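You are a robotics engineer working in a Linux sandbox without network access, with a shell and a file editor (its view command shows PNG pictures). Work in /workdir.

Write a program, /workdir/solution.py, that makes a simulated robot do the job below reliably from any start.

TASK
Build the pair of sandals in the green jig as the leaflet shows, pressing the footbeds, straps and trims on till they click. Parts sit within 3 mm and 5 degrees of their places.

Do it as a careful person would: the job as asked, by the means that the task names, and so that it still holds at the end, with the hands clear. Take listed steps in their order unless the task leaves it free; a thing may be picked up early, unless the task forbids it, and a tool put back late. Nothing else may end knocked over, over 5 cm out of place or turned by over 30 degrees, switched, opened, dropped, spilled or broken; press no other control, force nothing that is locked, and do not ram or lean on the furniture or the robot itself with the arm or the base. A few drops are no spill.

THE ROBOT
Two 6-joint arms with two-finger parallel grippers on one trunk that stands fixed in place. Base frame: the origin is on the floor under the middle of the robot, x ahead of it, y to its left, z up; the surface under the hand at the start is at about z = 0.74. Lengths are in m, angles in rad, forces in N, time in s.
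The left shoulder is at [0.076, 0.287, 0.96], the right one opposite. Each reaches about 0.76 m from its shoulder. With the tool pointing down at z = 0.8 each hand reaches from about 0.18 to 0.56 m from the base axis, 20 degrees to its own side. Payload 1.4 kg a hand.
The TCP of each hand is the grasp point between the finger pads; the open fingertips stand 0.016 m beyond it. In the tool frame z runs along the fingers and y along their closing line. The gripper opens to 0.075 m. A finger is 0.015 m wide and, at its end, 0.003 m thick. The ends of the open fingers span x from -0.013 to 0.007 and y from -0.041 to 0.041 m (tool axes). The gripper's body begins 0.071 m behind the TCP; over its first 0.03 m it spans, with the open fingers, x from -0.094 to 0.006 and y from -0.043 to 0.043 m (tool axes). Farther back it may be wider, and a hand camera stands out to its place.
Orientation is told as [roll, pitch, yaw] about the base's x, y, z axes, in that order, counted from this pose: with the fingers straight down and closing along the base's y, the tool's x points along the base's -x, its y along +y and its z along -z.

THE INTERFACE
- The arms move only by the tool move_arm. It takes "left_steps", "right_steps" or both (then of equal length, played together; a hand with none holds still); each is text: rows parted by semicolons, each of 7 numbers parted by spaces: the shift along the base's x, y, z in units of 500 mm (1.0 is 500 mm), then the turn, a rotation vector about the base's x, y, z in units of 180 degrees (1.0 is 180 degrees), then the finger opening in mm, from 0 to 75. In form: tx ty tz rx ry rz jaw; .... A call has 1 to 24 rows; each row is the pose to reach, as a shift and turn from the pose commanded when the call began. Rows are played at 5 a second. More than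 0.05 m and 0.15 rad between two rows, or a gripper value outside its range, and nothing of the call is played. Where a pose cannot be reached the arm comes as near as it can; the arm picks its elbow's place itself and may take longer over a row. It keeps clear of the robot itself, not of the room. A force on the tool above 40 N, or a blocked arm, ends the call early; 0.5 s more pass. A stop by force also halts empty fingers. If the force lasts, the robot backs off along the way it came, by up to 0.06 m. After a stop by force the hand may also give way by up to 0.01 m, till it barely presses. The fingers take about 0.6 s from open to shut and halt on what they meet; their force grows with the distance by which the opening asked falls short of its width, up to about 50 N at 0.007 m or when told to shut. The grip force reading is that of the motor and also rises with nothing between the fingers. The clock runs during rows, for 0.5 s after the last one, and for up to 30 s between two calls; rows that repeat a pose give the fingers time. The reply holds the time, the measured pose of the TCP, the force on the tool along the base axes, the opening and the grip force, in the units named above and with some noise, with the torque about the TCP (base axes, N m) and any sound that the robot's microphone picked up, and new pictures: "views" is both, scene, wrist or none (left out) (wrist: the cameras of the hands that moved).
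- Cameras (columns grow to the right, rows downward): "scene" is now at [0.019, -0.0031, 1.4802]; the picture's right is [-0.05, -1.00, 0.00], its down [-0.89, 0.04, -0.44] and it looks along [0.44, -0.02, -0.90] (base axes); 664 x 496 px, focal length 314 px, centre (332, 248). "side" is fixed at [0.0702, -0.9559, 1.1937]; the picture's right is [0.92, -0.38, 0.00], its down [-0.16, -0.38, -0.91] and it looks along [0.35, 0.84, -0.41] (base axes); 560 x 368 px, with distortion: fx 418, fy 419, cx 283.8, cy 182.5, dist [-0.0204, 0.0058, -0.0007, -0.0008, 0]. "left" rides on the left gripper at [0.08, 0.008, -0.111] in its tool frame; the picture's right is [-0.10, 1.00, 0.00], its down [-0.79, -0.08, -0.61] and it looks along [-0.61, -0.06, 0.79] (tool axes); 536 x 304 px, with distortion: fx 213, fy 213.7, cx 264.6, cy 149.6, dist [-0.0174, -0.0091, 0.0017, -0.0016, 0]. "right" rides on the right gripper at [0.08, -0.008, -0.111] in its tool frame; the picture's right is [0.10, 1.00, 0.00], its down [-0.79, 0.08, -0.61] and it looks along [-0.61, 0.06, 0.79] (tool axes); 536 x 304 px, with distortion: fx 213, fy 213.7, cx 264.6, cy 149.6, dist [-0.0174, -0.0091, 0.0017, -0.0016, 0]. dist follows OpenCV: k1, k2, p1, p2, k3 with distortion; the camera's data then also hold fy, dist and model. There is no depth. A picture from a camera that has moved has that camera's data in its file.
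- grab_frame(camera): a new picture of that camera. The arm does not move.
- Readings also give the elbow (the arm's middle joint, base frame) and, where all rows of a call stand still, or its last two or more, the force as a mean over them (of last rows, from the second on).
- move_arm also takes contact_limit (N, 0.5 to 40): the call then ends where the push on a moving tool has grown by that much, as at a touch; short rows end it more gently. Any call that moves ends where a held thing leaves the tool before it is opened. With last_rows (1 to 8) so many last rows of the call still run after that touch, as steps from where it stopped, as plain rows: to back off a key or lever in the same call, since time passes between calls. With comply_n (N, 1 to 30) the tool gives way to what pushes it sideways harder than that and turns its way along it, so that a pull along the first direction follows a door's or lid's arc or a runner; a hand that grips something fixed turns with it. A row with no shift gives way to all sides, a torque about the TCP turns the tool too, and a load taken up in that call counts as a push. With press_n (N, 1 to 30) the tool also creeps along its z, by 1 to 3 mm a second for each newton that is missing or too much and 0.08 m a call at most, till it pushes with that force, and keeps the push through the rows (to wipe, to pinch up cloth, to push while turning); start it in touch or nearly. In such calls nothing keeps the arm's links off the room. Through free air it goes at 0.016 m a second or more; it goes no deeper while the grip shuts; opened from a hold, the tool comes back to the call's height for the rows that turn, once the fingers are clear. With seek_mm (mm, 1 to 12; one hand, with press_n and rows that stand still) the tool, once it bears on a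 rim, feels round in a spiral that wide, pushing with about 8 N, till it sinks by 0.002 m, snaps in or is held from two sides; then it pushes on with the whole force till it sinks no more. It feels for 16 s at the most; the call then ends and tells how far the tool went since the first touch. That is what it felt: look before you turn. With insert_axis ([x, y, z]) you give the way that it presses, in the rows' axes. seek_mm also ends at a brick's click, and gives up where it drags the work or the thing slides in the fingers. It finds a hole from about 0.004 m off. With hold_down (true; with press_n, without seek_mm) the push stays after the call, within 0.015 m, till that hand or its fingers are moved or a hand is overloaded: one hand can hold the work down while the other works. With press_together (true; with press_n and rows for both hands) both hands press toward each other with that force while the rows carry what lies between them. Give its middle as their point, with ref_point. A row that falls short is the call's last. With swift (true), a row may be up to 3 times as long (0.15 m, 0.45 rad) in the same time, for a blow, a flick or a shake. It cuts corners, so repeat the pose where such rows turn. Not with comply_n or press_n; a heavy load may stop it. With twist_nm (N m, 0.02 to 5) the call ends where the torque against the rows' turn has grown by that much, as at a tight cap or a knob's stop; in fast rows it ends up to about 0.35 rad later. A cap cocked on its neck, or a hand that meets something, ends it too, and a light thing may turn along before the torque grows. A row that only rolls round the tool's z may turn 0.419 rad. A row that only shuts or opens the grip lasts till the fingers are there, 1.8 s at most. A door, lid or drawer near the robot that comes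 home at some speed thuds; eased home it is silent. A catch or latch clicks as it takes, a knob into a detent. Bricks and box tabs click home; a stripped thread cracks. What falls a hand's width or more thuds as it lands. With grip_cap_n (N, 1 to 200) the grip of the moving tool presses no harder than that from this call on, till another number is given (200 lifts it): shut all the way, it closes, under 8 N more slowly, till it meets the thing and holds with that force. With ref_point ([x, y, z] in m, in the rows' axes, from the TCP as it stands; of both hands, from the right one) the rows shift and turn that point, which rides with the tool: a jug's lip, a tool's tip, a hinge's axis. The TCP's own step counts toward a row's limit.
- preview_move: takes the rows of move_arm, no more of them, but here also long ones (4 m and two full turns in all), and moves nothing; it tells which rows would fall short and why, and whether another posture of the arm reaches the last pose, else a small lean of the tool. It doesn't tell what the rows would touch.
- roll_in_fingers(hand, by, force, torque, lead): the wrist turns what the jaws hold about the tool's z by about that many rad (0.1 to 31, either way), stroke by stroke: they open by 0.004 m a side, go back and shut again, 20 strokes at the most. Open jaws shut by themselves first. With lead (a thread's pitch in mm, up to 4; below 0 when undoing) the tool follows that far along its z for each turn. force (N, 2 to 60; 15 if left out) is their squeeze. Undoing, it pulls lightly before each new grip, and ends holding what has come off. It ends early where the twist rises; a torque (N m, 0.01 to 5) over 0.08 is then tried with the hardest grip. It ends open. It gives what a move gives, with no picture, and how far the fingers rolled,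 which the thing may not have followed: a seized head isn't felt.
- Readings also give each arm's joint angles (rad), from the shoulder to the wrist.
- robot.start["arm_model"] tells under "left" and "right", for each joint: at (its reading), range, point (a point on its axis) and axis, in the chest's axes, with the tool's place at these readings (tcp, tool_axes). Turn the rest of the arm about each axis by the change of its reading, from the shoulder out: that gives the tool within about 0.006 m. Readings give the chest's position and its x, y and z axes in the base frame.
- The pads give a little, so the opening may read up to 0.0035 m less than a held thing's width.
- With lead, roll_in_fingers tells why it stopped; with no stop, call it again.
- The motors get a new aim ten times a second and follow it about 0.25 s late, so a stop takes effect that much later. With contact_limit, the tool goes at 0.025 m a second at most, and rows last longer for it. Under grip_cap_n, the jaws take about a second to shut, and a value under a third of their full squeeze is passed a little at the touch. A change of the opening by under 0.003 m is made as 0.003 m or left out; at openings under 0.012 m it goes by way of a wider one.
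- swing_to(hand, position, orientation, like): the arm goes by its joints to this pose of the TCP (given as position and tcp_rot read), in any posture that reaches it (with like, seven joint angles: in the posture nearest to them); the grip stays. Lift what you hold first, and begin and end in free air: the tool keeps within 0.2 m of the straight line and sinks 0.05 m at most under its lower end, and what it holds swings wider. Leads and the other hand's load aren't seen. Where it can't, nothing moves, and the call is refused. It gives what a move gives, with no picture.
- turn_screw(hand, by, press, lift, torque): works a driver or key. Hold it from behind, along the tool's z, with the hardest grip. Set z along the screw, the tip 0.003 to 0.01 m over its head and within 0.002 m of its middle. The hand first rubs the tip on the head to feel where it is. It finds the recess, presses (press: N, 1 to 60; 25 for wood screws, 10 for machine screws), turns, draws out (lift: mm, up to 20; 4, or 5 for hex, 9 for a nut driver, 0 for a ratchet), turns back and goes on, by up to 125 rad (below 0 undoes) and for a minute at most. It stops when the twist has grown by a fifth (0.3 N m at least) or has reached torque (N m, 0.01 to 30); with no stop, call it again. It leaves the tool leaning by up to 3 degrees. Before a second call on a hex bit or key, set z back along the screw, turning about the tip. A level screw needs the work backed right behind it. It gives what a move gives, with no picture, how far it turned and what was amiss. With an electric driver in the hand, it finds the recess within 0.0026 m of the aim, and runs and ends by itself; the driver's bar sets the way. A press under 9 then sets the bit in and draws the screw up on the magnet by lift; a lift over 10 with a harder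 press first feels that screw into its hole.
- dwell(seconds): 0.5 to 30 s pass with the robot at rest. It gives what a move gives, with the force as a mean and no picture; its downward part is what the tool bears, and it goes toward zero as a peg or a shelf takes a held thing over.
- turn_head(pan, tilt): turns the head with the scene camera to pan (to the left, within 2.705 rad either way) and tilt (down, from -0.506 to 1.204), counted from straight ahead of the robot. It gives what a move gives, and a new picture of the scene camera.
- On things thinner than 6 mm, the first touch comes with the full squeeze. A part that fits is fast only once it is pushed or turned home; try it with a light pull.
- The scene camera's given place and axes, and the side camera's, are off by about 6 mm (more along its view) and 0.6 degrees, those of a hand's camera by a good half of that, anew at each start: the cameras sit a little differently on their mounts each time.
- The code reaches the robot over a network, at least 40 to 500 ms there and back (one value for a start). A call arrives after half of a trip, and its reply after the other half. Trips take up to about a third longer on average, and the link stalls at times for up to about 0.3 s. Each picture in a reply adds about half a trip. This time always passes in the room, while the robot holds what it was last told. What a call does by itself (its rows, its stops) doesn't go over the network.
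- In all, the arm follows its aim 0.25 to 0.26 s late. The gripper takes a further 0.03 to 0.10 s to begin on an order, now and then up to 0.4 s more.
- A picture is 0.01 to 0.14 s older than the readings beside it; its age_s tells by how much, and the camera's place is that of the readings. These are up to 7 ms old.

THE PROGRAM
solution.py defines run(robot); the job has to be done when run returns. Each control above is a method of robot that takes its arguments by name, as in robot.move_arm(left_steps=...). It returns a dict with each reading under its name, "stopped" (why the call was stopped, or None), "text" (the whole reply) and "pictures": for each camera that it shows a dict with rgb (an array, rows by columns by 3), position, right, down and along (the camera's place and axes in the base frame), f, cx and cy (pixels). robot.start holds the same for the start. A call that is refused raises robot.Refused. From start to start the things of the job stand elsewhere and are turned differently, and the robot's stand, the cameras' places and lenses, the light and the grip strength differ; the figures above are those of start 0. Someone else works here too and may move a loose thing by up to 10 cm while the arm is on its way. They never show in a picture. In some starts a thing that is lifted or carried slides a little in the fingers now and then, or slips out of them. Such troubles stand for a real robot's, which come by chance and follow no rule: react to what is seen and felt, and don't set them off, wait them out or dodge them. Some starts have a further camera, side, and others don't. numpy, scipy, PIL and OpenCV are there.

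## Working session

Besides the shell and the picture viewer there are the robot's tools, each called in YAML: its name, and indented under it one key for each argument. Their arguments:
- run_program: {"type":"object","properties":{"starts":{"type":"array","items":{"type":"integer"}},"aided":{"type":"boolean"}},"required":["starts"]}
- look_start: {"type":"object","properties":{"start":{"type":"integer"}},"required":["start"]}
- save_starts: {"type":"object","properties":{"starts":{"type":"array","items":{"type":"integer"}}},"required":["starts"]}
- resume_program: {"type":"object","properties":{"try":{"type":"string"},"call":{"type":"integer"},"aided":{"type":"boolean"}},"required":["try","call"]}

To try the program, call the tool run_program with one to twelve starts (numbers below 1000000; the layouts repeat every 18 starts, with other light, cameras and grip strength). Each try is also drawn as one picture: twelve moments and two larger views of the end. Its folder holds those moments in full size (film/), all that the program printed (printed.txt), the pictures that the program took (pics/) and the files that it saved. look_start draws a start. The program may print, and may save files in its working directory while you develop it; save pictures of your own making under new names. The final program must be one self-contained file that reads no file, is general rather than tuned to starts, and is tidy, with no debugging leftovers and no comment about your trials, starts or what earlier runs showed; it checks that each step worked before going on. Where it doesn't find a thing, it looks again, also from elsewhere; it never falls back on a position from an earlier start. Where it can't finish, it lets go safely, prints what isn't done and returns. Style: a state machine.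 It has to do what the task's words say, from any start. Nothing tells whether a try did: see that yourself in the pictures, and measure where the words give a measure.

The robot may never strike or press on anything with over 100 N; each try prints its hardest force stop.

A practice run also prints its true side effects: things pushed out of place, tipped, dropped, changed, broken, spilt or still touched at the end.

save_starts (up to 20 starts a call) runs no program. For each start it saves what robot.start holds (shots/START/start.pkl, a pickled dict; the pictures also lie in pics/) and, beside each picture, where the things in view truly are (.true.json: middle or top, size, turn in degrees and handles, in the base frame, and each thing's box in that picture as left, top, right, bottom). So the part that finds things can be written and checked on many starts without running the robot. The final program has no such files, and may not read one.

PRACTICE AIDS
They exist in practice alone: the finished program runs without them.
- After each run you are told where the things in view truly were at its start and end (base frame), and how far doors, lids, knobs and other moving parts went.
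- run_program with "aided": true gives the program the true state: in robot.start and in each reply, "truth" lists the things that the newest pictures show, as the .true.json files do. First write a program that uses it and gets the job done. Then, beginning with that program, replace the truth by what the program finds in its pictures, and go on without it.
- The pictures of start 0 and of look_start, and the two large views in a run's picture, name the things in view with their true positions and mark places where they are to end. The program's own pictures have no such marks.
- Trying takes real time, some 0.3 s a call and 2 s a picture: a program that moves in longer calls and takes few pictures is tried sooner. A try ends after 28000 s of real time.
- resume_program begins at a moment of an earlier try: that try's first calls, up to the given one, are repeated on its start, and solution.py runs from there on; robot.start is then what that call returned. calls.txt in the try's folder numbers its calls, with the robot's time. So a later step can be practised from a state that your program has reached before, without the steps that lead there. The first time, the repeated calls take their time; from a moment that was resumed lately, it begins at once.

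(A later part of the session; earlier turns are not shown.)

```bash
cd /workdir && cat src/a_geometry.py src/b_kinematics.py src/g_arm.py
```

```text
import copy
import functools
import itertools
from dataclasses import dataclass
from typing import NamedTuple

import cv2
import numpy as np
from scipy import fft, ndimage
from scipy.spatial import cKDTree
from scipy.spatial.transform import Rotation

cv2.setNumThreads(1)

MM = 0.001
DEG = np.pi / 180
TABLE = 0.74
SIDES = (1, -1)
NAMES = {1: "left", -1: "right"}
SAME = np.eye(4)


class Trouble(Exception):
    """A step did not go as it should."""


# ---------------------------------------------------------------- rigid motions

def pose(rotation=np.eye(3), position=(0, 0, 0)):
    matrix = np.eye(4)
    matrix[:3, :3] = rotation
    matrix[:3, 3] = position
    return matrix


def shift(x=0.0, y=0.0, z=0.0):
    return pose(position=(x, y, z))


def turn(x=0.0, y=0.0, z=0.0):
    """The turn about a rotation vector, as a pose."""
    return pose(cv2.Rodrigues(np.array([x, y, z], float))[0])


def invert(matrix):
    return pose(matrix[:3, :3].T, -matrix[:3, :3].T @ matrix[:3, 3])


def apply(matrix, points):
    return np.asarray(points) @ matrix[:3, :3].T + matrix[:3, 3]


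def from_vector(vector):
    return shift(*vector[:3]) @ turn(*vector[3:])


def to_vector(matrix):
    return np.r_[matrix[:3, 3], Rotation.from_matrix(matrix[:3, :3]).as_rotvec()]


def offset(start, end):
    """Shift and rotation vector from one pose to another, in the base axes."""
    return np.r_[end[:3, 3] - start[:3, 3], to_vector(end @ invert(start))[3:]]


def displaced(start, vector):
    """The pose shifted, and turned about its own origin, in the base axes."""
    return pose(turn(*vector[3:])[:3, :3] @ start[:3, :3], start[:3, 3] + vector[:3])


def heading(matrix):
    return np.arctan2(matrix[1, 0], matrix[0, 0])


def norm(vectors):
    return np.linalg.norm(vectors, axis=-1)


def spread(shifts, turns):
    """Uncertainty of a pose along and about its own axes, in mm and degrees."""
    return np.diag(np.r_[np.broadcast_to(shifts, 3) * MM, np.broadcast_to(turns, 3) * DEG])


def upright_spread(placement, shifts, turns):
    """The same, told along and about the base's axes."""
    return reframe(pose(placement[:3, :3].T)) @ spread(shifts, turns)


def reframe(matrix):
    """Maps small motions told in the frame `matrix` to the frame that `matrix` is told in."""
    rotation, position = matrix[:3, :3], matrix[:3, 3]
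    return np.block([[rotation, np.cross(position, rotation.T).T], [np.zeros((3, 3)), rotation]])


# ---------------------------------------------------------------- the arm's geometry

LINKS = np.array([(0.06, 0.3, 0.96), (0.02, 0, 0), (0, 0, 0.264), (0.245, 0, 0.06), (0.074, 0, 0), (0, 0, 0)])
JOINT_AXES = np.eye(3)[[2, 1, 1, 1, 2, 0]]
FLANGE = pose([[0, 0, 1], [0, 1, 0], [-1, 0, 0]], (0.1663, 0, -0.044))
LOWEST = np.array([-2.58, -1.536, -1.536, -1.536, -1.35, -2.059])
HIGHEST = np.array([2.58, 2.059, 1.483, 1.536, 1.35, 2.059])
STRAIGHT_ELBOW = np.arctan2(0.06, 0.245) - np.pi / 2
MASSES = np.array([1.47, 0.98, 0.47, 0.4, 0.7])
STIFFNESS = np.array([80, 80, 80, 10, 10, 10])
DOWNWARD = turn(y=np.pi)


def chain(side, joints):
    """The tool's pose, the joints' places and their axes; `joints` may hold many postures."""
    joints = np.asarray(joints)
    frame = np.broadcast_to(np.eye(4), (*joints.shape[:-1], 4, 4))
    places, axes = [], []
    for link, axis, angle in zip(LINKS * (1, side, 1), JOINT_AXES, np.moveaxis(joints, -1, 0)):
        cross = np.pad(np.cross(np.eye(3), axis), (0, 1))
        sine, cosine = np.sin(angle)[..., None, None], np.cos(angle)[..., None, None]
        frame = frame @ (shift(*link) + sine * cross + (1 - cosine) * (cross @ cross))
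        places.append(frame[..., :3, 3])
        axes.append(frame[..., :3, :3] @ axis)
    return frame @ FLANGE, np.stack(places, -2), np.stack(axes, -2)


def solve(side, tool):
    """The joint angles for one or many poses of the tool; out of reach, the elbow is straight."""
    frame = tool @ invert(FLANGE)
    x, y, z = np.moveaxis(frame[..., :3, 3] - LINKS[0] * (1, side, 1), -1, 0)
    azimuth = np.arctan2(y, x)
    cosine, sine = np.cos(azimuth)[..., None], np.sin(azimuth)[..., None]
    outward = cosine * frame[..., 0, :3] + sine * frame[..., 1, :3]
    sideways = cosine * frame[..., 1, :3] - sine * frame[..., 0, :3]
    pitch = np.arctan2(-frame[..., 2, 0], outward[..., 0])
    reach = np.hypot(x, y) - LINKS[1, 0] - LINKS[4, 0] * np.cos(pitch)
    rise = z + LINKS[4, 0] * np.sin(pitch)
    upper, lower = norm(LINKS[2:4])
    bend = np.arccos(np.clip((reach ** 2 + rise ** 2 - upper ** 2 - lower ** 2) / (2 * upper * lower), -1, 1))
    shoulder = np.arctan2(reach, rise) - np.arctan2(lower * np.sin(bend), upper + lower * np.cos(bend))
    elbow = bend + STRAIGHT_ELBOW
    return np.stack([azimuth, shoulder, elbow, pitch - shoulder - elbow, np.arcsin(np.clip(sideways[..., 0], -1, 1)),
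                     np.arctan2(-sideways[..., 2], sideways[..., 1])], -1)


def leeway(joints):
    """How far a posture is from the joints' limits and from a straight elbow, in rad."""
    limits = np.minimum(joints - LOWEST, HIGHEST - joints).min(-1)
    return np.minimum(limits, (joints[..., 2] - STRAIGHT_ELBOW - 0.4) / 2)


def screws(side, joints):
    """Shift of the base origin and turn that each joint gives the hand, as columns."""
    _, places, axes = chain(side, joints)
    return np.c_[np.cross(places, axes), axes].T


def torques(side, joints, point, force):
    """What a force at a point does about each joint."""
    return np.r_[force, np.cross(point, force)] @ screws(side, joints)


def weight_torques(side, joints):
    tool, places, axes = chain(side, joints)
    centres = np.vstack([(places[1:5] + places[2:]) / 2, apply(tool, (-0.035, 0, -0.1))])
    moments = np.cross(centres[None] - places[:, None], (0, 0, -9.81)) * MASSES[:, None]
    return np.triu(np.einsum("jkc,jc->jk", moments, axes), -1).sum(1)


# ---------------------------------------------------------------- where the hands truly are

WIDEST = 0.075
BACKLASH = 0.003
# Of each joint: its offset, its give under load (rad per N m) and its lag behind the last motion.
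USUAL_ERRORS = np.array([[0, 0, 0, 0, 0, 0], [0, 0.7, 0.5, 9, 12, 7.5], [-2, 0, 0, 0, -1, -1]]) / 1000
ERROR_SPREADS = np.array([[20, 15, 15, 40, 40, 40], [0.01, 1, 1.5, 4, 4, 3], [1, 0.3, 0.3, 0.5, 1, 1]]) / 1000
# The same for how far the readings trail the command, and how much that scatters from move to move.
USUAL_LAGS = np.array([[0, 0, 0, 0, 0, 0], [0, 0, 0, 0, 0, 0], [2.2, 7, 5, 3, 0.8, 3]]) / 1000
LAG_SPREADS = np.array([[5, 6, 6, 6, 6, 6], [0, 1.5, 2, 5, 5, 5], [1, 3, 3, 2, 1, 1.5]]) / 1000
LAG_SCATTER = np.array([1, 2, 3.5, 2.5, 1, 1]) / 1000


def box(x0, x1, y0, y1, z0, z1):
    return np.array(list(itertools.product((x0, x1), (y0, y1), (z0, z1)))) * MM


class Arm:
    """One arm: its readings, what it was last told, and the errors that lie between readings and truth."""

    def __init__(self, side, reply):
        self.side, self.name = side, NAMES[side]
        self.errors, self.base, self.local = USUAL_ERRORS, np.eye(4), np.eye(4)
        self.joints, self.slack, self.load = None, np.zeros(6), np.zeros(6)
        self.read(reply)
        self.aim, self.jaw, self.adrift = self.joints, min(self.opening, WIDEST), False
        self.lags, self.lag_covariance = USUAL_LAGS, LAG_SPREADS.T[:, None] ** 2 * np.eye(3)
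        self.given_mount = invert(chain(side, self.joints)[0]) @ Picture(reply["pictures"][self.name]).pose
        self.fingertips = Estimate(invert(self.given_mount), reframe(self.given_mount) @ spread((2.2, 2.2, 4.5), 0.2))
        self.mount = self.given_mount

    def read(self, reply):
        rotation = pose(Rotation.from_euler("xyz", reply[self.name + "_tcp_rot"]).as_matrix())
        self.follow(shift(*reply[self.name + "_position"]) @ rotation @ DOWNWARD)
        self.opening = reply[self.name + "_grip_width"]
        self.force = np.array(reply[self.name + "_contact_force"])

    def follow(self, reading):
        joints = solve(self.side, reading)
        if self.joints is not None:
            self.slack = np.clip(self.slack + (joints - self.joints) / BACKLASH, -1, 1)
        self.joints = joints

    def causes(self, joints):
        slack = np.clip(self.slack + (joints - self.joints) / BACKLASH, -1, 1)
        return np.array([np.ones(6), weight_torques(self.side, joints) + self.load, slack])

    @property
    def tool(self):
        joints = self.joints + (self.errors * self.causes(self.joints)).sum(0)
        return self.local @ self.base @ chain(self.side, joints)[0]

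    @property
    def fingers(self):
        return fingers(self.tool, self.opening)

    def joints_for(self, tool):
        """The readings at which the tool truly has this pose."""
        true = solve(self.side, invert(self.local @ self.base) @ tool)
        joints = true - (self.errors * self.causes(self.joints)).sum(0)
        return true - (self.errors * self.causes(joints)).sum(0)

    def rough_joints(self, tools):
        """The same for many poses, without the errors that depend on load."""
        return solve(self.side, invert(self.base) @ tools) - self.errors[0]

    def aim_for(self, joints):
        return joints + (self.lags * self.causes(joints)).sum(0)

    def torques(self, joints, force):
        """What an upward force on the fingertips does about each joint."""
        return torques(self.side, joints, apply(chain(self.side, joints)[0], (0, 0, 0.008)), (0, 0, force))

    def pushing_aim(self, joints, slack, force):
        """The command that makes the hand push straight down in this posture."""
        lag = (self.lags * [np.ones(6), weight_torques(self.side, joints), slack]).sum(0)
        return joints + lag - self.torques(joints, force) / STIFFNESS

    def balls(self, joints):
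        """The links and the hand in one or many postures."""
        tools = self.base @ chain(self.side, joints + self.errors[0])[0]
        return np.concatenate([link_balls(self.side, joints), carry(tools, hand_balls(self.jaw or self.opening))], -2)

    def learn_lag(self):
        """A Kalman step for each joint, after a move through free air."""
        causes = self.causes(self.joints).T
        self.lag_covariance[:, 0, 0] += (0.3 * LAG_SCATTER) ** 2
        pull = np.einsum("jab,jb->ja", self.lag_covariance, causes)
        gain = pull / ((pull * causes).sum(1) + LAG_SCATTER ** 2)[:, None]
        miss = np.clip(self.aim - self.aim_for(self.joints), -0.02, 0.02)
        self.lags = self.lags + (gain * miss[:, None]).T
        self.lag_covariance = self.lag_covariance - gain[:, :, None] * pull[:, None]

    def picture(self, reply):
        picture = Picture(reply["pictures"][self.name])
        self.follow(picture.pose @ invert(self.given_mount))
        picture.pose = self.tool @ self.mount
        width = 500 * self.opening + 27
        picture.block(apply(self.tool, box(-94, 8, -width, width, -56, -110)), 2)
        picture.block(apply(self.tool, box(-94, 8, -45, 45, -66, -130)), 2)
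        return picture

    def find_fingers(self, picture):
        """Measures how the camera sits on the hand, from the fingers' outlines."""
        found = fit([picture], fingers(np.eye(4), self.opening), picture.pose @ self.fingertips.pose,
                    self.fingertips.doubt)
        if found.support > 0.6:
            self.fingertips = Estimate(invert(picture.pose) @ found.pose, found.doubt, found.support)
            self.mount = invert(self.fingertips.pose)
        self.view = picture.without(fingers(picture.pose @ self.fingertips.pose, self.opening))


class Calibration:
    """Finds the arms' errors and the jig's pose from all that the hands' cameras have seen of the jig.

    The unknowns: six of the jig and the trunk, then for each arm its joints' errors, its camera and its base.
    """

    JIG_DOUBT = spread((15, 15, 0), (0, 0, 2))[:, [0, 1, 5]]
    TRUNK_DOUBT = reframe(shift(z=LINKS[0, 2])) @ spread((0, 0, 4), (0.5, 1.2, 0))[:, 2:5]
    OWN = {1: slice(6, 36), -1: slice(36, 66)}

    def __init__(self, arms, jig):
        self.arms, self.first_guess, self.jig = arms, jig, jig
        self.sightings = []
        self.state, self.covariance = np.zeros(66), np.eye(66)

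    @staticmethod
    def base_doubt(arm):
        return reframe(shift(*LINKS[0] * (1, arm.side, 1))) @ spread(2, 0.25)

    def predict(self, arm, joints, causes):
        """The jig as the camera should see it, how that depends on the unknowns, and its scatter."""
        joints = joints + (arm.errors * causes).sum(0)
        tool = arm.base @ chain(arm.side, joints)[0]
        at_base, at_tool = reframe(invert(self.jig) @ arm.base), reframe(invert(self.jig) @ tool)
        motions = at_base @ screws(arm.side, joints)
        slopes = np.zeros((6, len(self.state)))
        slopes[:, :6] = np.c_[self.JIG_DOUBT, -at_base @ self.TRUNK_DOUBT]
        slopes[:, self.OWN[arm.side]] = np.hstack([*(-motions * (causes * ERROR_SPREADS)[:, None]),
                                                   at_tool @ arm.fingertips.doubt, -at_base @ self.base_doubt(arm)])
        scatter = np.c_[motions * (0.0008, 0.0003, 0.0003, 0.0005, 0.0006, 0.0006), at_tool @ spread(0.25, 0.08)]
        return invert(tool @ arm.mount) @ self.jig, slopes, scatter @ scatter.T

    def doubt(self, arm):
        """How unsure the jig's pose is from where the camera stands now."""
        _, slopes, scatter = self.predict(arm, arm.joints, arm.causes(arm.joints))
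        return np.linalg.cholesky(slopes @ self.covariance @ slopes.T + scatter)

    def gain(self, arm, joints):
        """How much a look from this posture would tell."""
        _, slopes, scatter = self.predict(arm, joints, arm.causes(joints))
        noise = scatter + spread(0.5, 0.2) ** 2
        return np.linalg.slogdet(slopes @ self.covariance @ slopes.T + noise)[1] - np.linalg.slogdet(noise)[1]

    def add(self, arm, picture, found):
        self.sightings.append((arm, arm.joints, arm.causes(arm.joints), invert(picture.pose) @ found.pose,
                               found.doubt @ found.doubt.T))
        for _ in range(2 if len(self.sightings) < 12 else 1):
            self.improve()

    def improve(self):
        information, pull = np.eye(len(self.state)), -self.state
        for arm, joints, causes, seen, noise in self.sightings:
            due, slopes, scatter = self.predict(arm, joints, causes)
            miss = to_vector(invert(due) @ seen)
            weights = np.linalg.inv(noise + scatter)
            if len(self.sightings) > 12:
                weights /= 1 + miss @ weights @ miss / 40
            information += slopes.T @ weights @ slopes
            pull = pull + slopes.T @ weights @ miss
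        self.covariance = np.linalg.inv(information)
        self.state = self.state + self.covariance @ pull
        self.jig = self.first_guess @ from_vector(self.JIG_DOUBT @ self.state[:3])
        for arm in self.arms:
            errors, camera, base = np.split(self.state[self.OWN[arm.side]], (18, 24))
            arm.errors = USUAL_ERRORS + errors.reshape(3, 6) * ERROR_SPREADS
            arm.mount = invert(arm.fingertips.pose @ from_vector(arm.fingertips.doubt @ camera))
            arm.base = from_vector(self.TRUNK_DOUBT @ self.state[3:6] + self.base_doubt(arm) @ base)


# ---------------------------------------------------------------- moving

class Rig:
    """The robot's controls, told in true poses."""

    def __init__(self, robot):
        self.robot = robot
        self.arms = {side: Arm(side, robot.start) for side in SIDES}
        self.snaps = 0

    def call(self, control, **arguments):
        reply = getattr(self.robot, control)(**arguments)
        for arm in self.arms.values():
            arm.read(reply)
        self.snaps += reply["text"].count("snap")
        return reply

    def play(self, arm, postures, **options):
        """Sends postures as rows."""
        for batch in np.array_split(postures, (len(postures) + 23) // 24):
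            start, *tools = chain(arm.side, [arm.aim, *batch])[0]
            rows = [[*offset(start, tool) / np.repeat((0.5, np.pi), 3), arm.jaw / MM] for tool in tools]
            text = "; ".join(" ".join(f"{value:.6f}" for value in row) for row in rows)
            reply = self.call("move_arm", **{arm.name + "_steps": text}, **options)
            arm.aim = batch[-1]
            if reply["stopped"] or "commanded pose" in reply["text"]:
                arm.adrift = True
                raise Trouble(f"the {arm.name} arm was stopped: {reply['stopped'] or 'it is held back'}")

    def sweep(self, arm, aims, pace=0.04):
        """Goes through these commands, by the joints, in rows of at most `pace`."""
        postures = [arm.aim]
        for aim in aims:
            tools = chain(arm.side, np.linspace(postures[-1], aim, 21))[0]
            steps = np.array([offset(a, b) for a, b in zip(tools, tools[1:])])
            count = 20 * max(norm(steps[:, :3]).max() / pace, norm(steps[:, 3:]).max() / 0.135)
            postures += list(np.linspace(postures[-1], aim, int(count) + 2)[1:])
        self.play(arm, postures[1:])

    def arrive(self, arm):
        """Checks a move through free air, and learns from it."""
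        if abs(arm.aim - arm.aim_for(arm.joints)).max() > 0.05:
            arm.adrift = True
            raise Trouble(f"the {arm.name} arm fell short of its aim")
        arm.learn_lag()

    def glide(self, arm, tool, pace=0.02, free=True):
        """Goes to a pose in a straight line."""
        start = arm.tool
        way = offset(start, tool)
        shares = np.linspace(0, 1, int(max(norm(way[:3]) / 0.02, norm(way[3:]) / 0.1)) + 2)[1:]
        self.sweep(arm, [arm.aim_for(arm.joints_for(displaced(start, way * share))) for share in shares], pace)
        if free:
            self.arrive(arm)

    def steer(self, arm, tool, across=1 * MM, upright=2 * MM, tries=3, pace=0.02):
        """Glides to a pose, and corrects till it is near enough."""
        for _ in range(tries):
            self.glide(arm, tool, pace)
            miss = offset(arm.tool, tool)
            if norm(miss[:2]) < across and abs(miss[2]) < upright:
                break

    def grip(self, arm, opening, force=200):
        arm.jaw = min(opening, WIDEST)
        self.play(arm, [arm.aim] * 3, grip_cap_n=force)

    def bear_down(self, arm, tool, *forces):
        """Pushes straight down with each force in turn on what the hand rests on, keeping the hand over this pose."""
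        tool, aims = shift(z=arm.tool[2, 3] - tool[2, 3]) @ tool, []
        for force in forces:
            arm.load = arm.torques(arm.joints, force)
            aims.append(arm.pushing_aim(arm.joints_for(tool), np.zeros(6), force))
        self.sweep(arm, aims, 0.016)

    def stroke(self, arm, tool, points, force):
        """Leans on the work at a pose, and goes through points (x + yj) around it."""
        slack, before, aims = arm.slack, arm.joints, []
        for row, point in enumerate([0, 0, 0, *points]):
            joints = arm.joints_for(shift(point.real, point.imag) @ tool)
            slack, before = np.clip(slack + (joints - before) / BACKLASH, -1, 1), joints
            aims.append(arm.pushing_aim(joints, slack, force * min(row / 2, 1)))
        self.play(arm, aims)

    def feel_around(self, arm, tool, radius):
        """Circles outward from a pose, so that a held part drops into its place."""
        turns = np.arange(19)
        ring = np.exp(2j * np.pi * turns / 6.5) * radius * (0.35 + 0.65 * (turns + 1) / len(turns))
        self.stroke(arm, tool, [*ring, 0, 0], 2.5)

    def take_stock(self, arm):
        """Sets the command anew, where a stop has left it unknown."""
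        arm.load = np.zeros(6)
        reading = chain(arm.side, arm.aim_for(arm.joints))[0]
        angles = Rotation.from_matrix((reading @ DOWNWARD)[:3, :3]).as_euler("xyz")
        arm.aim, arm.adrift = arm.aim_for(arm.joints), False
        self.call("swing_to", hand=arm.name, position=reading[:3, 3].tolist(), orientation=angles.tolist())

    def look(self, arm):
        reply = self.robot.grab_frame(camera=arm.name)
        self.snaps += reply["text"].count("snap")
        return arm.picture(reply)
```

```bash
cd /workdir && cat src/d_parts.py src/e_vision.py
```

```text
# ---------------------------------------------------------------- the parts, in mm
# A part's frame: x toward the toe, y to the left, z up from its underside, as it sits in the sandal.

COLOURS = {
    "jig": ((0.55, 0.72, 0.90), (0.25, 0.30, 0.33)),
    "line": ((1.02, 1.20, 1.55), (1.02, 1.20, 1.55)),
    "brass": ((0.90, 0.85, 0.55), (0.62, 0.52, 0.27)),
    "steel": ((0.80, 0.92, 1.25), (0.45, 0.45, 0.50)),
    "outsole": ((0.34, 0.38, 0.47), (0.18, 0.17, 0.15)),
    "cork": ((0.94, 0.86, 0.75), (0.53, 0.44, 0.32)),
    "footbed": ((0.99, 0.96, 0.94), (0.60, 0.52, 0.43)),
    "hole": ((0.22, 0.17, 0.12), (0.22, 0.17, 0.12)),
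    "toe": ((0.74, 0.35, 0.47), (0.53, 0.27, 0.25)),
    "instep": ((1.10, 1.17, 1.35), (0.67, 0.64, 0.59)),
    "ankle": ((0.38, 0.48, 0.80), (0.25, 0.28, 0.38)),
    "petal": ((0.98, 1.12, 1.42), (0.62, 0.62, 0.70)),
    "gripper": ((0.36, 0.40, 0.52), (0.27, 0.27, 0.31)),
}
# What a metal shows, by how steeply the mirrored line of sight rises: bench, bench, walls, ceiling, lamp.
MIRROR_RISES = (-0.6, 0, 0.5, 0.7, 0.97)
MIRRORS = {"steel": ((0.55, 0.52, 0.48), (0.55, 0.56, 0.60), (0.58, 0.65, 0.82), (0.85, 1.0, 1.35), (1.25, 1.5, 2.15)),
           "brass": ((0.55, 0.47, 0.28), (0.62, 0.55, 0.32), (0.75, 0.68, 0.40), (0.80, 0.74, 0.45), (1.05, 1.05, 0.75))}

SOLE = np.array([(118.4, -0.3), (113.1, 13.8), (101.2, 26.6), (80.2, 37.4), (51.9, 42.9), (23.5, 40.1), (-11.6, 32.8),
                 (-47.0, 30.0), (-79.6, 29.1), (-100.9, 23.5), (-112.4, 14.6), (-117.7, -0.3), (-112.5, -14.8),
                 (-100.7, -24.2), (-79.7, -28.7), (-47.1, -25.0), (-11.4, -24.0), (23.4, -35.8), (51.9, -42.4),
                 (80.6, -41.4), (101.3, -34.1), (113.2, -20.1)])

SOLE_HEIGHTS = {"outsole": 9, "cork": 20, "footbed": 10.8}
PEGS = ((49.8, -0.3), (-84.4, -0.3))
PINS = ((122.8, -0.2), (84.9, 40.3), (84.9, -45.2), (-79.8, 34.5), (-79.8, -34), (-122.4, -0.3))
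SANDAL_SPACING = 58.1
PLATE = 8


class Strap(NamedTuple):
    """Where along the sandal it stands, its width, and the middle line of one leg."""
    station: float
    band: float
    tab: float
    wide: float
    shoulder: float
    crown: float


STRAPS = {"toe": Strap(72, 24.1, 30.2, 31, 17.1, 36.2), "instep": Strap(25.9, 26.1, 26.8, 30.4, 25.4, 52.5),
          "ankle": Strap(-51.6, 22.1, 19.7, 30, 34.3, 70.1)}
TAB, WALL, POST = 7.8, 2.6, 4.5
TRIMS = {"flower": "toe", "buckle": "instep", "dome": "ankle"}
KINDS = (*SOLE_HEIGHTS, *STRAPS, *TRIMS)
SYMMETRY = dict(zip(KINDS, (1, 1, 1, 2, 2, 2, 6, 2, 24)))

# Cross sections of a finger: tool z, then inner and outer y beyond the opening, then x of its back and front.
FINGER = np.array([(15.8, 0.15, 2.85, -4.9, 5.7), (2.7, 0.1, 5.15, -16.8, 5.75), (-11.5, 1.05, 7.4, -30.2, 6.05),
                   (-47.2, 2.75, 22.2, -60.2, 6.2), (-62, 4.2, 22, -62, 6.2)])


def sole_shape(kind, side):
    height = SOLE_HEIGHTS[kind]
    pieces = [prism(SOLE * (1, side), 0, height, kind)]
    if kind == "outsole":
        pieces += [turned_solid([(3.95, height), (3.95, 33.8), (2.85, 35)], (x, side * y), kind, 8) for x, y in PEGS]
    elif kind == "cork":
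        pieces += [mark(circle(4.75, (x, side * y)), height, "hole") for x, y in PEGS]
    else:
        for strap, leg in itertools.product(STRAPS.values(), SIDES):
            slot = rectangle(-0.6 - strap.band / 2, 0.6 + strap.band / 2, -2.1, 2.1)
            pieces.append(mark(slot + (strap.station, leg * strap.tab), height, "hole"))
    return Shape(pieces)


def strap_shape(kind):
    _, band, tab, wide, shoulder, crown = STRAPS[kind]
    angles = np.linspace(0, np.pi / 2, 6)
    arch = np.c_[7.6 + (wide - 7.6) * np.cos(angles), shoulder + (crown - shoulder) * np.sin(angles)]
    half = np.vstack([[(tab, 0), (tab, 2), (tab, TAB)], arch])
    line = np.vstack([half, half[::-1] * (-1, 1)])
    taper = np.r_[0.4, np.ones(len(line) - 2), 0.4]
    outer, inner = border(line, taper * WALL / 2), border(line, -taper * WALL / 2)
    rings = [[(-x, *a), (x, *a), (x, *b), (-x, *b)] for x, a, b in zip(band / 2 - 1 + taper, outer, inner)]
    top = crown + WALL / 2
    return Shape([loft(rings, kind), prism(circle(2.35, corners=8), top, top + POST, "brass")])


def egg(radii, distance, height, angle, material):
    """An ellipsoid at some distance from the z axis."""
    axes = turn(z=angle)[:2, :2]
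    return loft([level((circle(1.03 * np.cos(rise), corners=10) * radii[:2] + (distance, 0)) @ axes.T,
                       height + 1.03 * radii[2] * np.sin(rise)) for rise in np.radians([-70, -35, 0, 35, 70])], material)


def trim_shape(kind):
    if kind == "flower":
        petals = [egg((5.5, 4.7, 3.55), 8.5, 5.5, angle, "petal") for angle in np.radians(range(30, 360, 60))]
        return Shape([*petals, prism(circle(7), 0, 5.5, "brass"), egg((3.9, 3.9, 2.2), 0, 7.8, 0, "brass")])
    if kind == "buckle":
        corners = np.array([(1, 1), (-1, 1), (-1, -1), (1, -1)]) * (8.1, 9.8)
        path = np.vstack([circle(4.4, corner)[(3 * k + np.arange(4)) % 12] for k, corner in enumerate(corners)])
        rings = [level(border(path, 2 * np.sin(angle), True), 6.3 - 2 * np.cos(angle)) for angle in np.linspace(0, 2 * np.pi, 9)]
        return Shape([loft(rings, "brass", False), prism(circle(6.9), 0, 5.1, "brass"),
                      prism(rectangle(-12.5, 12.5, -2.9, 2.9), 5.1, 8.5, "brass")], "brass")
    angles = np.radians([0, 15, 30, 45, 60, 72, 84])
    profile = [(7.6, 0), (7.6, 6.2), *np.c_[7.9 * np.cos(angles), 6.3 + 5.9 * np.sin(angles)]]
    return Shape([turned_solid(profile, (0, 0), "steel", 16)], "steel")


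@functools.cache
def shape_of(kind, side):
    return sole_shape(kind, side) if kind in SOLE_HEIGHTS else strap_shape(kind) if kind in STRAPS else trim_shape(kind)


def jig_shape():
    pieces = [prism(rectangle(-134.3, 134.3, -124.2, 124.2), -6.7, 0, "jig")]
    for side in SIDES:
        outline = SOLE + (-0.2, SANDAL_SPACING)
        pieces += [mark(border(outline, 0.5, True) * (1, side), 0.7, "line"),
                   mark(border(outline, -0.4, True) * (1, side), 0.75, "jig")]
        pieces += [turned_solid([(3.7, 0), (3.7, 5.5), (2.65, 7)], (x, (y + SANDAL_SPACING) * side), "brass", 10) for x, y in PINS]
        pieces += [mark(circle(2.8, (122.6 * end, 112.3 * side), 8), 1, "line") for end in SIDES]
    return Shape(pieces)


JIG = jig_shape()
FINGERS = {leg: Shape([loft([level(rectangle(back, front, leg * inner, leg * outer), z)
                             for z, inner, outer, back, front in FINGER], "gripper")]) for leg in SIDES}


def fingers(tool, opening):
    return [(FINGERS[leg], tool @ shift(y=leg * opening / 2)) for leg in SIDES]


def seat(kind):
    """Where a part belongs, in the frame of its sandal's outsole."""
    if kind in TRIMS:
        return seat(TRIMS[kind]) @ shift(z=(STRAPS[TRIMS[kind]].crown + WALL / 2) * MM)
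    if kind in STRAPS:
        return seat("footbed") @ shift(STRAPS[kind].station * MM, 0, (SOLE_HEIGHTS["footbed"] - TAB) * MM)
    return shift(z=sum(SOLE_HEIGHTS[layer] for layer in KINDS[:KINDS.index(kind)]) * MM)


def symmetries(kind):
    return np.array([turn(z=angle) for angle in np.arange(SYMMETRY[kind]) * 2 * np.pi / SYMMETRY[kind]])


def misfit(kind, due, actual):
    """Shift and turn from one pose of a part to the nearest pose that looks like another."""
    return min((to_vector(invert(due) @ actual @ symmetry) for symmetry in symmetries(kind)),
               key=lambda vector: norm(vector[3:]))


# ---------------------------------------------------------------- fitting shapes to pictures

STEP = 0.5
BW,BG,BC=0.3,6,(1,1,1)
TEMPLATE = np.arange(-3.25, 3.3, STEP)
CHANNELS = np.array([[1, 1, 1], [6, -6, 0], [0, 6, -6]]) / 3


class Picture:
    """One camera picture with its lens, its pose and the gripper parts that stand before it."""

    def __init__(self, data):
        self.rgb = np.asarray(data["rgb"], np.float32)
        self.size = np.array(self.rgb.shape[1::-1])
        self.focal = np.array([data["f"], data.get("fy", data["f"])], float)
        self.centre = np.array([data["cx"], data["cy"]], float)
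        self.lens = np.array(data.get("dist", np.zeros(5)), float)
        axes = np.c_[data["right"], data["down"], data["along"]]
        self.pose = pose(Rotation.from_matrix(axes).as_matrix(), data["position"])
        self.blocked = np.zeros(self.rgb.shape[:2], np.uint8)

    def pixels(self, local):
        """Pixels of points told in the camera's frame."""
        x, y = np.moveaxis(np.clip(local[..., :2] / np.maximum(local[..., 2:], 1e-3), -1.7, 1.7), -1, 0)
        k1, k2, p1, p2, _ = self.lens
        r = np.minimum(x * x + y * y, 2.8)
        gain = 1 + k1 * r + k2 * r * r
        return np.stack([x * gain + 2 * p1 * x * y + p2 * (r + 2 * x * x),
                         y * gain + p1 * (r + 2 * y * y) + 2 * p2 * x * y], -1) * self.focal + self.centre

    def project(self, points):
        return self.pixels(apply(invert(self.pose), points))

    def shows(self, points, margin=4):
        local = apply(invert(self.pose), points)
        return self.sees(self.pixels(local), margin) & (local[..., 2] > 0.03)

    def sees(self, pixels, margin=2):
        inside = ((pixels >= margin) & (pixels <= self.size - 1 - margin)).all(-1)
        u, v = np.moveaxis(np.clip(np.rint(pixels), 0, self.size - 1).astype(int), -1, 0)
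        return inside & (self.blocked[v, u] == 0)

    def block(self, points, margin):
        """Leaves out what lies behind the convex hull of these points."""
        local = apply(invert(self.pose), points)
        if (local[:, 2] > 0.02).sum() > 2:
            hull = cv2.convexHull(np.rint(self.pixels(local[local[:, 2] > 0.02])).astype(np.int32))
            cv2.fillConvexPoly(self.blocked, hull, 1)
            cv2.polylines(self.blocked, [hull], True, 1, 2 * margin + 1)

    def without(self, bodies):
        """A copy in which these bodies are left out."""
        other = copy.copy(self)
        other.blocked = self.blocked.copy()
        for shape, placement in bodies:
            other.block(apply(placement, shape.points), 3)
        return other

    def grain(self, point):
        """The size of a pixel at a point."""
        return apply(invert(self.pose), point)[..., 2] / self.focal[0]

    def sample(self, pixels):
        grid = pixels.reshape(len(pixels), -1, 2).astype(np.float32)
        values = cv2.remap(self.rgb, grid, None, cv2.INTER_LINEAR, borderMode=cv2.BORDER_REPLICATE)
        return values.reshape(*pixels.shape[:-1], 3)


def cast(camera, bodies, rays):
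    """Inverse depth and expected colour along rays (x, y, 1) of a camera; the bench lies behind all."""
    corners, colours = [], []
    for shape, placement in bodies:
        corners.append(apply(invert(camera) @ placement, shape.points)[shape.faces])
        colours.append(shape.shades(placement, camera[:3, 3]))
    corners, colours = np.vstack(corners), np.vstack(colours)
    volume = np.linalg.det(corners)
    keep = (volume < -1e-14) & (corners[..., 2].max(1) > 0.01)
    corners, colours, volume = corners[keep], colours[keep], volume[keep]
    flat = corners[..., :2] / np.maximum(corners[..., 2:], 1e-4)
    low, high = flat.min(1), flat.max(1)
    weights = np.cross(np.roll(corners, -1, 1), np.roll(corners, -2, 1)) / volume[:, None, None]
    nearness, seen = np.zeros(len(rays)), np.ones((len(rays), 3))
    cells = np.floor(rays[:, :2] / 0.15) @ (1000, 1)
    for cell in np.unique(cells):
        chosen = np.flatnonzero(cells == cell)
        bundle = rays[chosen]
        near = np.flatnonzero(((high >= bundle[:, :2].min(0)) & (low <= bundle[:, :2].max(0))).all(1))
        if len(near):
            a, b, c = (bundle @ weights[near, k].T for k in range(3))
            hits = np.where((a >= 0) & (b >= 0) & (c >= 0), a + b + c, 0)
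            nearness[chosen] = hits.max(1)
            seen[chosen] = np.where(nearness[chosen, None] > 0, colours[near[hits.argmax(1)]], 1)
    return nearness, seen


class Contour:
    """Points on the visible edges of bodies, and how well the picture shows each edge beside its point.

    Where the light is unknown, as in a hand's shadow, any change of colour counts as an edge.
    """

    def __init__(self, picture, bodies, others=(), count=350, shaded=False):
        self.picture, self.shaded = picture, shaded
        ends, index = self.edges(bodies)
        spans = norm(np.diff(picture.pixels(ends), axis=1)[:, 0])
        total = np.r_[0, np.cumsum(spans)]
        pitch = max(1.5, total[-1] / count)
        marks = np.arange(pitch / 2, total[-1], pitch)
        edge = np.searchsorted(total, marks) - 1
        share = (marks - total[edge]) / spans[edge]
        direction = ends[edge, 1] - ends[edge, 0]
        local = ends[edge, 0] + direction * share[:, None]
        pixels = picture.pixels(local)
        tangent = picture.pixels(local + direction * 0.01) - pixels
        tangent /= np.maximum(norm(tangent), 1e-9)[:, None]
        self.local, self.pixels, self.normal = local, pixels, tangent[:, ::-1] * (1, -1)
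        self.source = np.c_[index[edge], share]
        self.pitch = pitch
        self.keep(picture.sees(pixels, 4) & (local[:, 2] > 0.03) & (norm(tangent) > 0.5))
        if len(self.local):
            self.expect([*bodies, *others])

    def edges(self, bodies):
        ends, index = [], []
        for number, (shape, placement) in enumerate(bodies):
            relative = invert(self.picture.pose) @ placement
            local = apply(relative, shape.points)
            facing = ((shape.normals @ relative[:3, :3].T) * local[shape.faces[:, 0]]).sum(1) < 0
            first, second = facing[shape.edge_faces].T
            drawn = (first != second) | (shape.sharp & first)
            drawn &= local[shape.edges, 2].max(1) > 0.03
            ends.append(local[shape.edges[drawn]])
            index.append(np.c_[np.full(drawn.sum(), number), shape.edges[drawn]])
        return np.vstack(ends), np.vstack(index)

    def keep(self, chosen):
        for name in ("local", "pixels", "normal", "source"):
            setattr(self, name, getattr(self, name)[chosen])

    def expect(self, bodies):
        """Drops hidden points, and keeps the change of colour that is due across each of the others."""
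        rays = self.local / self.local[:, 2:]
        nearness, _ = cast(self.picture.pose, bodies, rays)
        shown = nearness < 1 / (self.local[:, 2] - 1 * MM)
        self.keep(shown)
        self.worth = np.ones(shown.sum())
        if self.shaded:
            return
        across = np.c_[self.normal / self.picture.focal, np.zeros(shown.sum())]
        fans = rays[shown, None] + across[:, None] * TEMPLATE[:, None]
        colours = cast(self.picture.pose, bodies, fans.reshape(-1, 3))[1].reshape(fans.shape)
        slope = ndimage.gaussian_filter1d(colours, 1.0 / STEP, axis=1, order=1, mode="nearest")
        slope /= colours.mean(1, keepdims=True) + 0.05
        weights = slope @ CHANNELS.T @ CHANNELS * np.exp(-TEMPLATE ** 2 / 10)[:, None]
        power = (weights * slope).sum((1, 2))
        strong = power > 0.003
        self.keep(strong)
        self.template = weights[strong] / power[strong, None, None]
        self.worth = power[strong] / (power[strong] + 0.015)

    def search(self, reach):
        """Rates each place across the edges, and finds the edge-like ones to a part of a pixel."""
        half = int(reach / STEP)
        self.places = np.arange(-half, half + 1) * STEP
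        wide = np.arange(-half, half + len(TEMPLATE)) * STEP + TEMPLATE[0]
        line = self.pixels[:, None] + self.normal[:, None] * wide[:, None]
        tangent = self.normal[:, None, ::-1] * (1, -1)
        colours = sum(self.picture.sample(line + tangent * k) for k in (-1.2, 0, 1.2)) / 3
        slope = ndimage.gaussian_filter1d(colours, 0.5 / STEP, axis=1, order=1, mode="nearest")
        slope, light, clear = (np.lib.stride_tricks.sliding_window_view(values, len(TEMPLATE), axis=1)
                               for values in (slope, colours + 10, self.picture.sees(line)))
        light = light.mean(-1)
        if self.shaded:
            response = slope @ np.exp(-TEMPLATE ** 2 / BW)* BG
            before, match, after = (norm(np.roll(response, k, 1) / light @ (CHANNELS.T*BC)) for k in (1, 0, -1))
        else:
            response = np.einsum("ntcs,nsc->ntc", slope, self.template)
            before, match, after = ((np.roll(response, k, 1) / light).sum(-1) for k in (1, 0, -1))
        self.open = clear[..., 3:-3].all(-1)
        peak = (match > before) & (match >= after) & (match > 0.2) & self.open
        peak[:, [0, -1]] = False
        self.found = self.places + STEP * np.clip((after - before) / (4 * match - 2 * before - 2 * after + 1e-9), -1, 1)
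        self.rating = np.where(peak, np.clip(match / 0.6, 0, 1) * np.clip(3 / np.maximum(match, 1), self.shaded, 1), 0)

    def motion(self, frame):
        """How far each point moves across its edge for small motions of the frame, in pixels."""
        relative = invert(self.picture.pose) @ frame
        arms = apply(invert(relative), self.local)
        slope = np.stack([((self.picture.pixels(self.local + axis * 1e-5) - self.pixels) * self.normal).sum(1)
                          for axis in relative[:3, :3].T], 1) / 1e-5
        return np.c_[slope, np.cross(arms, slope)]


@dataclass
class Estimate:
    """A pose, its uncertainty about its own axes, and the share of its edges that the picture bears out."""
    pose: np.ndarray
    doubt: np.ndarray
    support: float = 0.0
    length: float = 0.0


def settle(slopes, found, rating, worth, start, pull, widths):
    """Robust least squares from `start`: each point goes to the best edge near where it is due."""
    state, rows = start, np.arange(len(slopes))
    for width in widths:
        misses = found - (slopes @ state)[:, None]
        closeness = rating / (1 + (misses / width) ** 2) ** 2
        best = closeness.argmax(1)
        weights = worth * closeness[rows, best] / max(width, 0.6) ** 2
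        information = slopes.T @ (slopes * weights[:, None]) + np.eye(len(state))
        state = np.linalg.solve(information, slopes.T @ (weights * found[rows, best]) + pull)
    agreement = (rating * np.exp(-(found - (slopes @ state)[:, None]) ** 2 / 1.3)).max(1)
    return state, information, agreement


def fit(pictures, bodies, frame, doubt, others=(), rounds=3, count=350, shaded=False):
    """The pose of a frame that carries `bodies`, from its edges in pictures and a prior guess."""
    state = np.zeros(doubt.shape[1])
    information = np.eye(len(state))
    result = Estimate(frame, doubt)
    for attempt in range(rounds):
        placed = [(shape, result.pose @ placement) for shape, placement in bodies]
        contours = [Contour(picture, placed, others, count, shaded) for picture in pictures]
        contours = [contour for contour in contours if len(contour.local) > 5]
        if not contours:
            return Estimate(frame, doubt)
        slopes = np.vstack([contour.motion(result.pose) for contour in contours]) @ doubt
        reach = np.clip(2.5 * np.percentile(norm(slopes), 90) + 2, 4, 30) if attempt == 0 else 4
        for contour in contours:
            contour.search(reach)
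        found, rating, worth, clear = (np.concatenate([getattr(contour, name) for contour in contours])
                                       for name in ("found", "rating", "worth", "open"))
        pitch = np.concatenate([np.full(len(contour.local), contour.pitch) for contour in contours])
        worth = worth * np.minimum(pitch, 5) / 5
        starts = best_guesses(slopes, rating, worth, reach) if reach > 4 else [np.zeros(len(state))]
        widths = (2, 1.5, 1, 1, 0.6, 0.6) if attempt == 0 else (1.2, 0.8, 0.6, 0.5, 0.5)
        trials = [settle(slopes, found, rating, worth, start, -state, widths) for start in starts]
        step, information, agreement = max(
            trials, key=lambda trial: trial[2] @ worth - 0.25 * np.sum((state + trial[0]) ** 2))
        state = state + step
        judged = clear[:, clear.shape[1] // 2] * worth
        result = Estimate(frame @ from_vector(doubt @ state), doubt,
                          agreement @ judged / max(judged.sum(), 1e-9), judged.sum() * 5)
    result.doubt = doubt @ np.linalg.cholesky(np.linalg.inv(information))
    return result


def best_guesses(slopes, rating, worth, reach):
    """Starting points spread over the prior, chosen by how many edges they meet."""
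    strengths, directions = np.linalg.svd(slopes / np.sqrt(len(slopes)), full_matrices=False)[1:]
    loose = directions[strengths > 0.7]
    guesses = np.random.default_rng(0).normal(size=(min(3000, 12 ** len(loose) + 20), len(loose))) * 1.2 @ loose
    guesses[0] = 0
    width = np.clip(reach / 8, 1.0, 3.0)
    soft = np.minimum(ndimage.gaussian_filter1d(rating, width / STEP, axis=1) * 2.5 * width / STEP, 1)
    soft = np.pad(soft - soft.mean(1, keepdims=True), ((0, 0), (1, 1)))
    columns = np.clip(np.rint(guesses @ slopes.T / STEP).astype(int) + soft.shape[1] // 2, 0, soft.shape[1] - 1)
    scores = soft[np.arange(len(slopes)), columns] @ worth - 0.25 * (guesses ** 2).sum(1)
    chosen = [guesses[0]]
    for guess in guesses[np.argsort(-scores)[:60]]:
        if len(chosen) < 7 and all(np.std(slopes @ (guess - other)) > 1.5 for other in chosen):
            chosen.append(guess)
    return chosen


def hunt(picture, bodies, frame, doubt, enough, others=(), tries=40):
    """Fits from guesses all over a wide prior, till one of them is borne out."""
    guesses = np.random.default_rng(1).normal(size=(tries, doubt.shape[1]))
    guesses[0] = 0
    best = Estimate(frame, doubt)
    for guess in guesses:
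        found = fit([picture], bodies, frame @ from_vector(doubt @ guess), doubt * 0.6, others)
        if found.support * found.length > best.support * best.length:
            best = found
        if best.support > enough:
            break
    return fit([picture], bodies, best.pose, doubt * 0.6, others) if best.support else best
```

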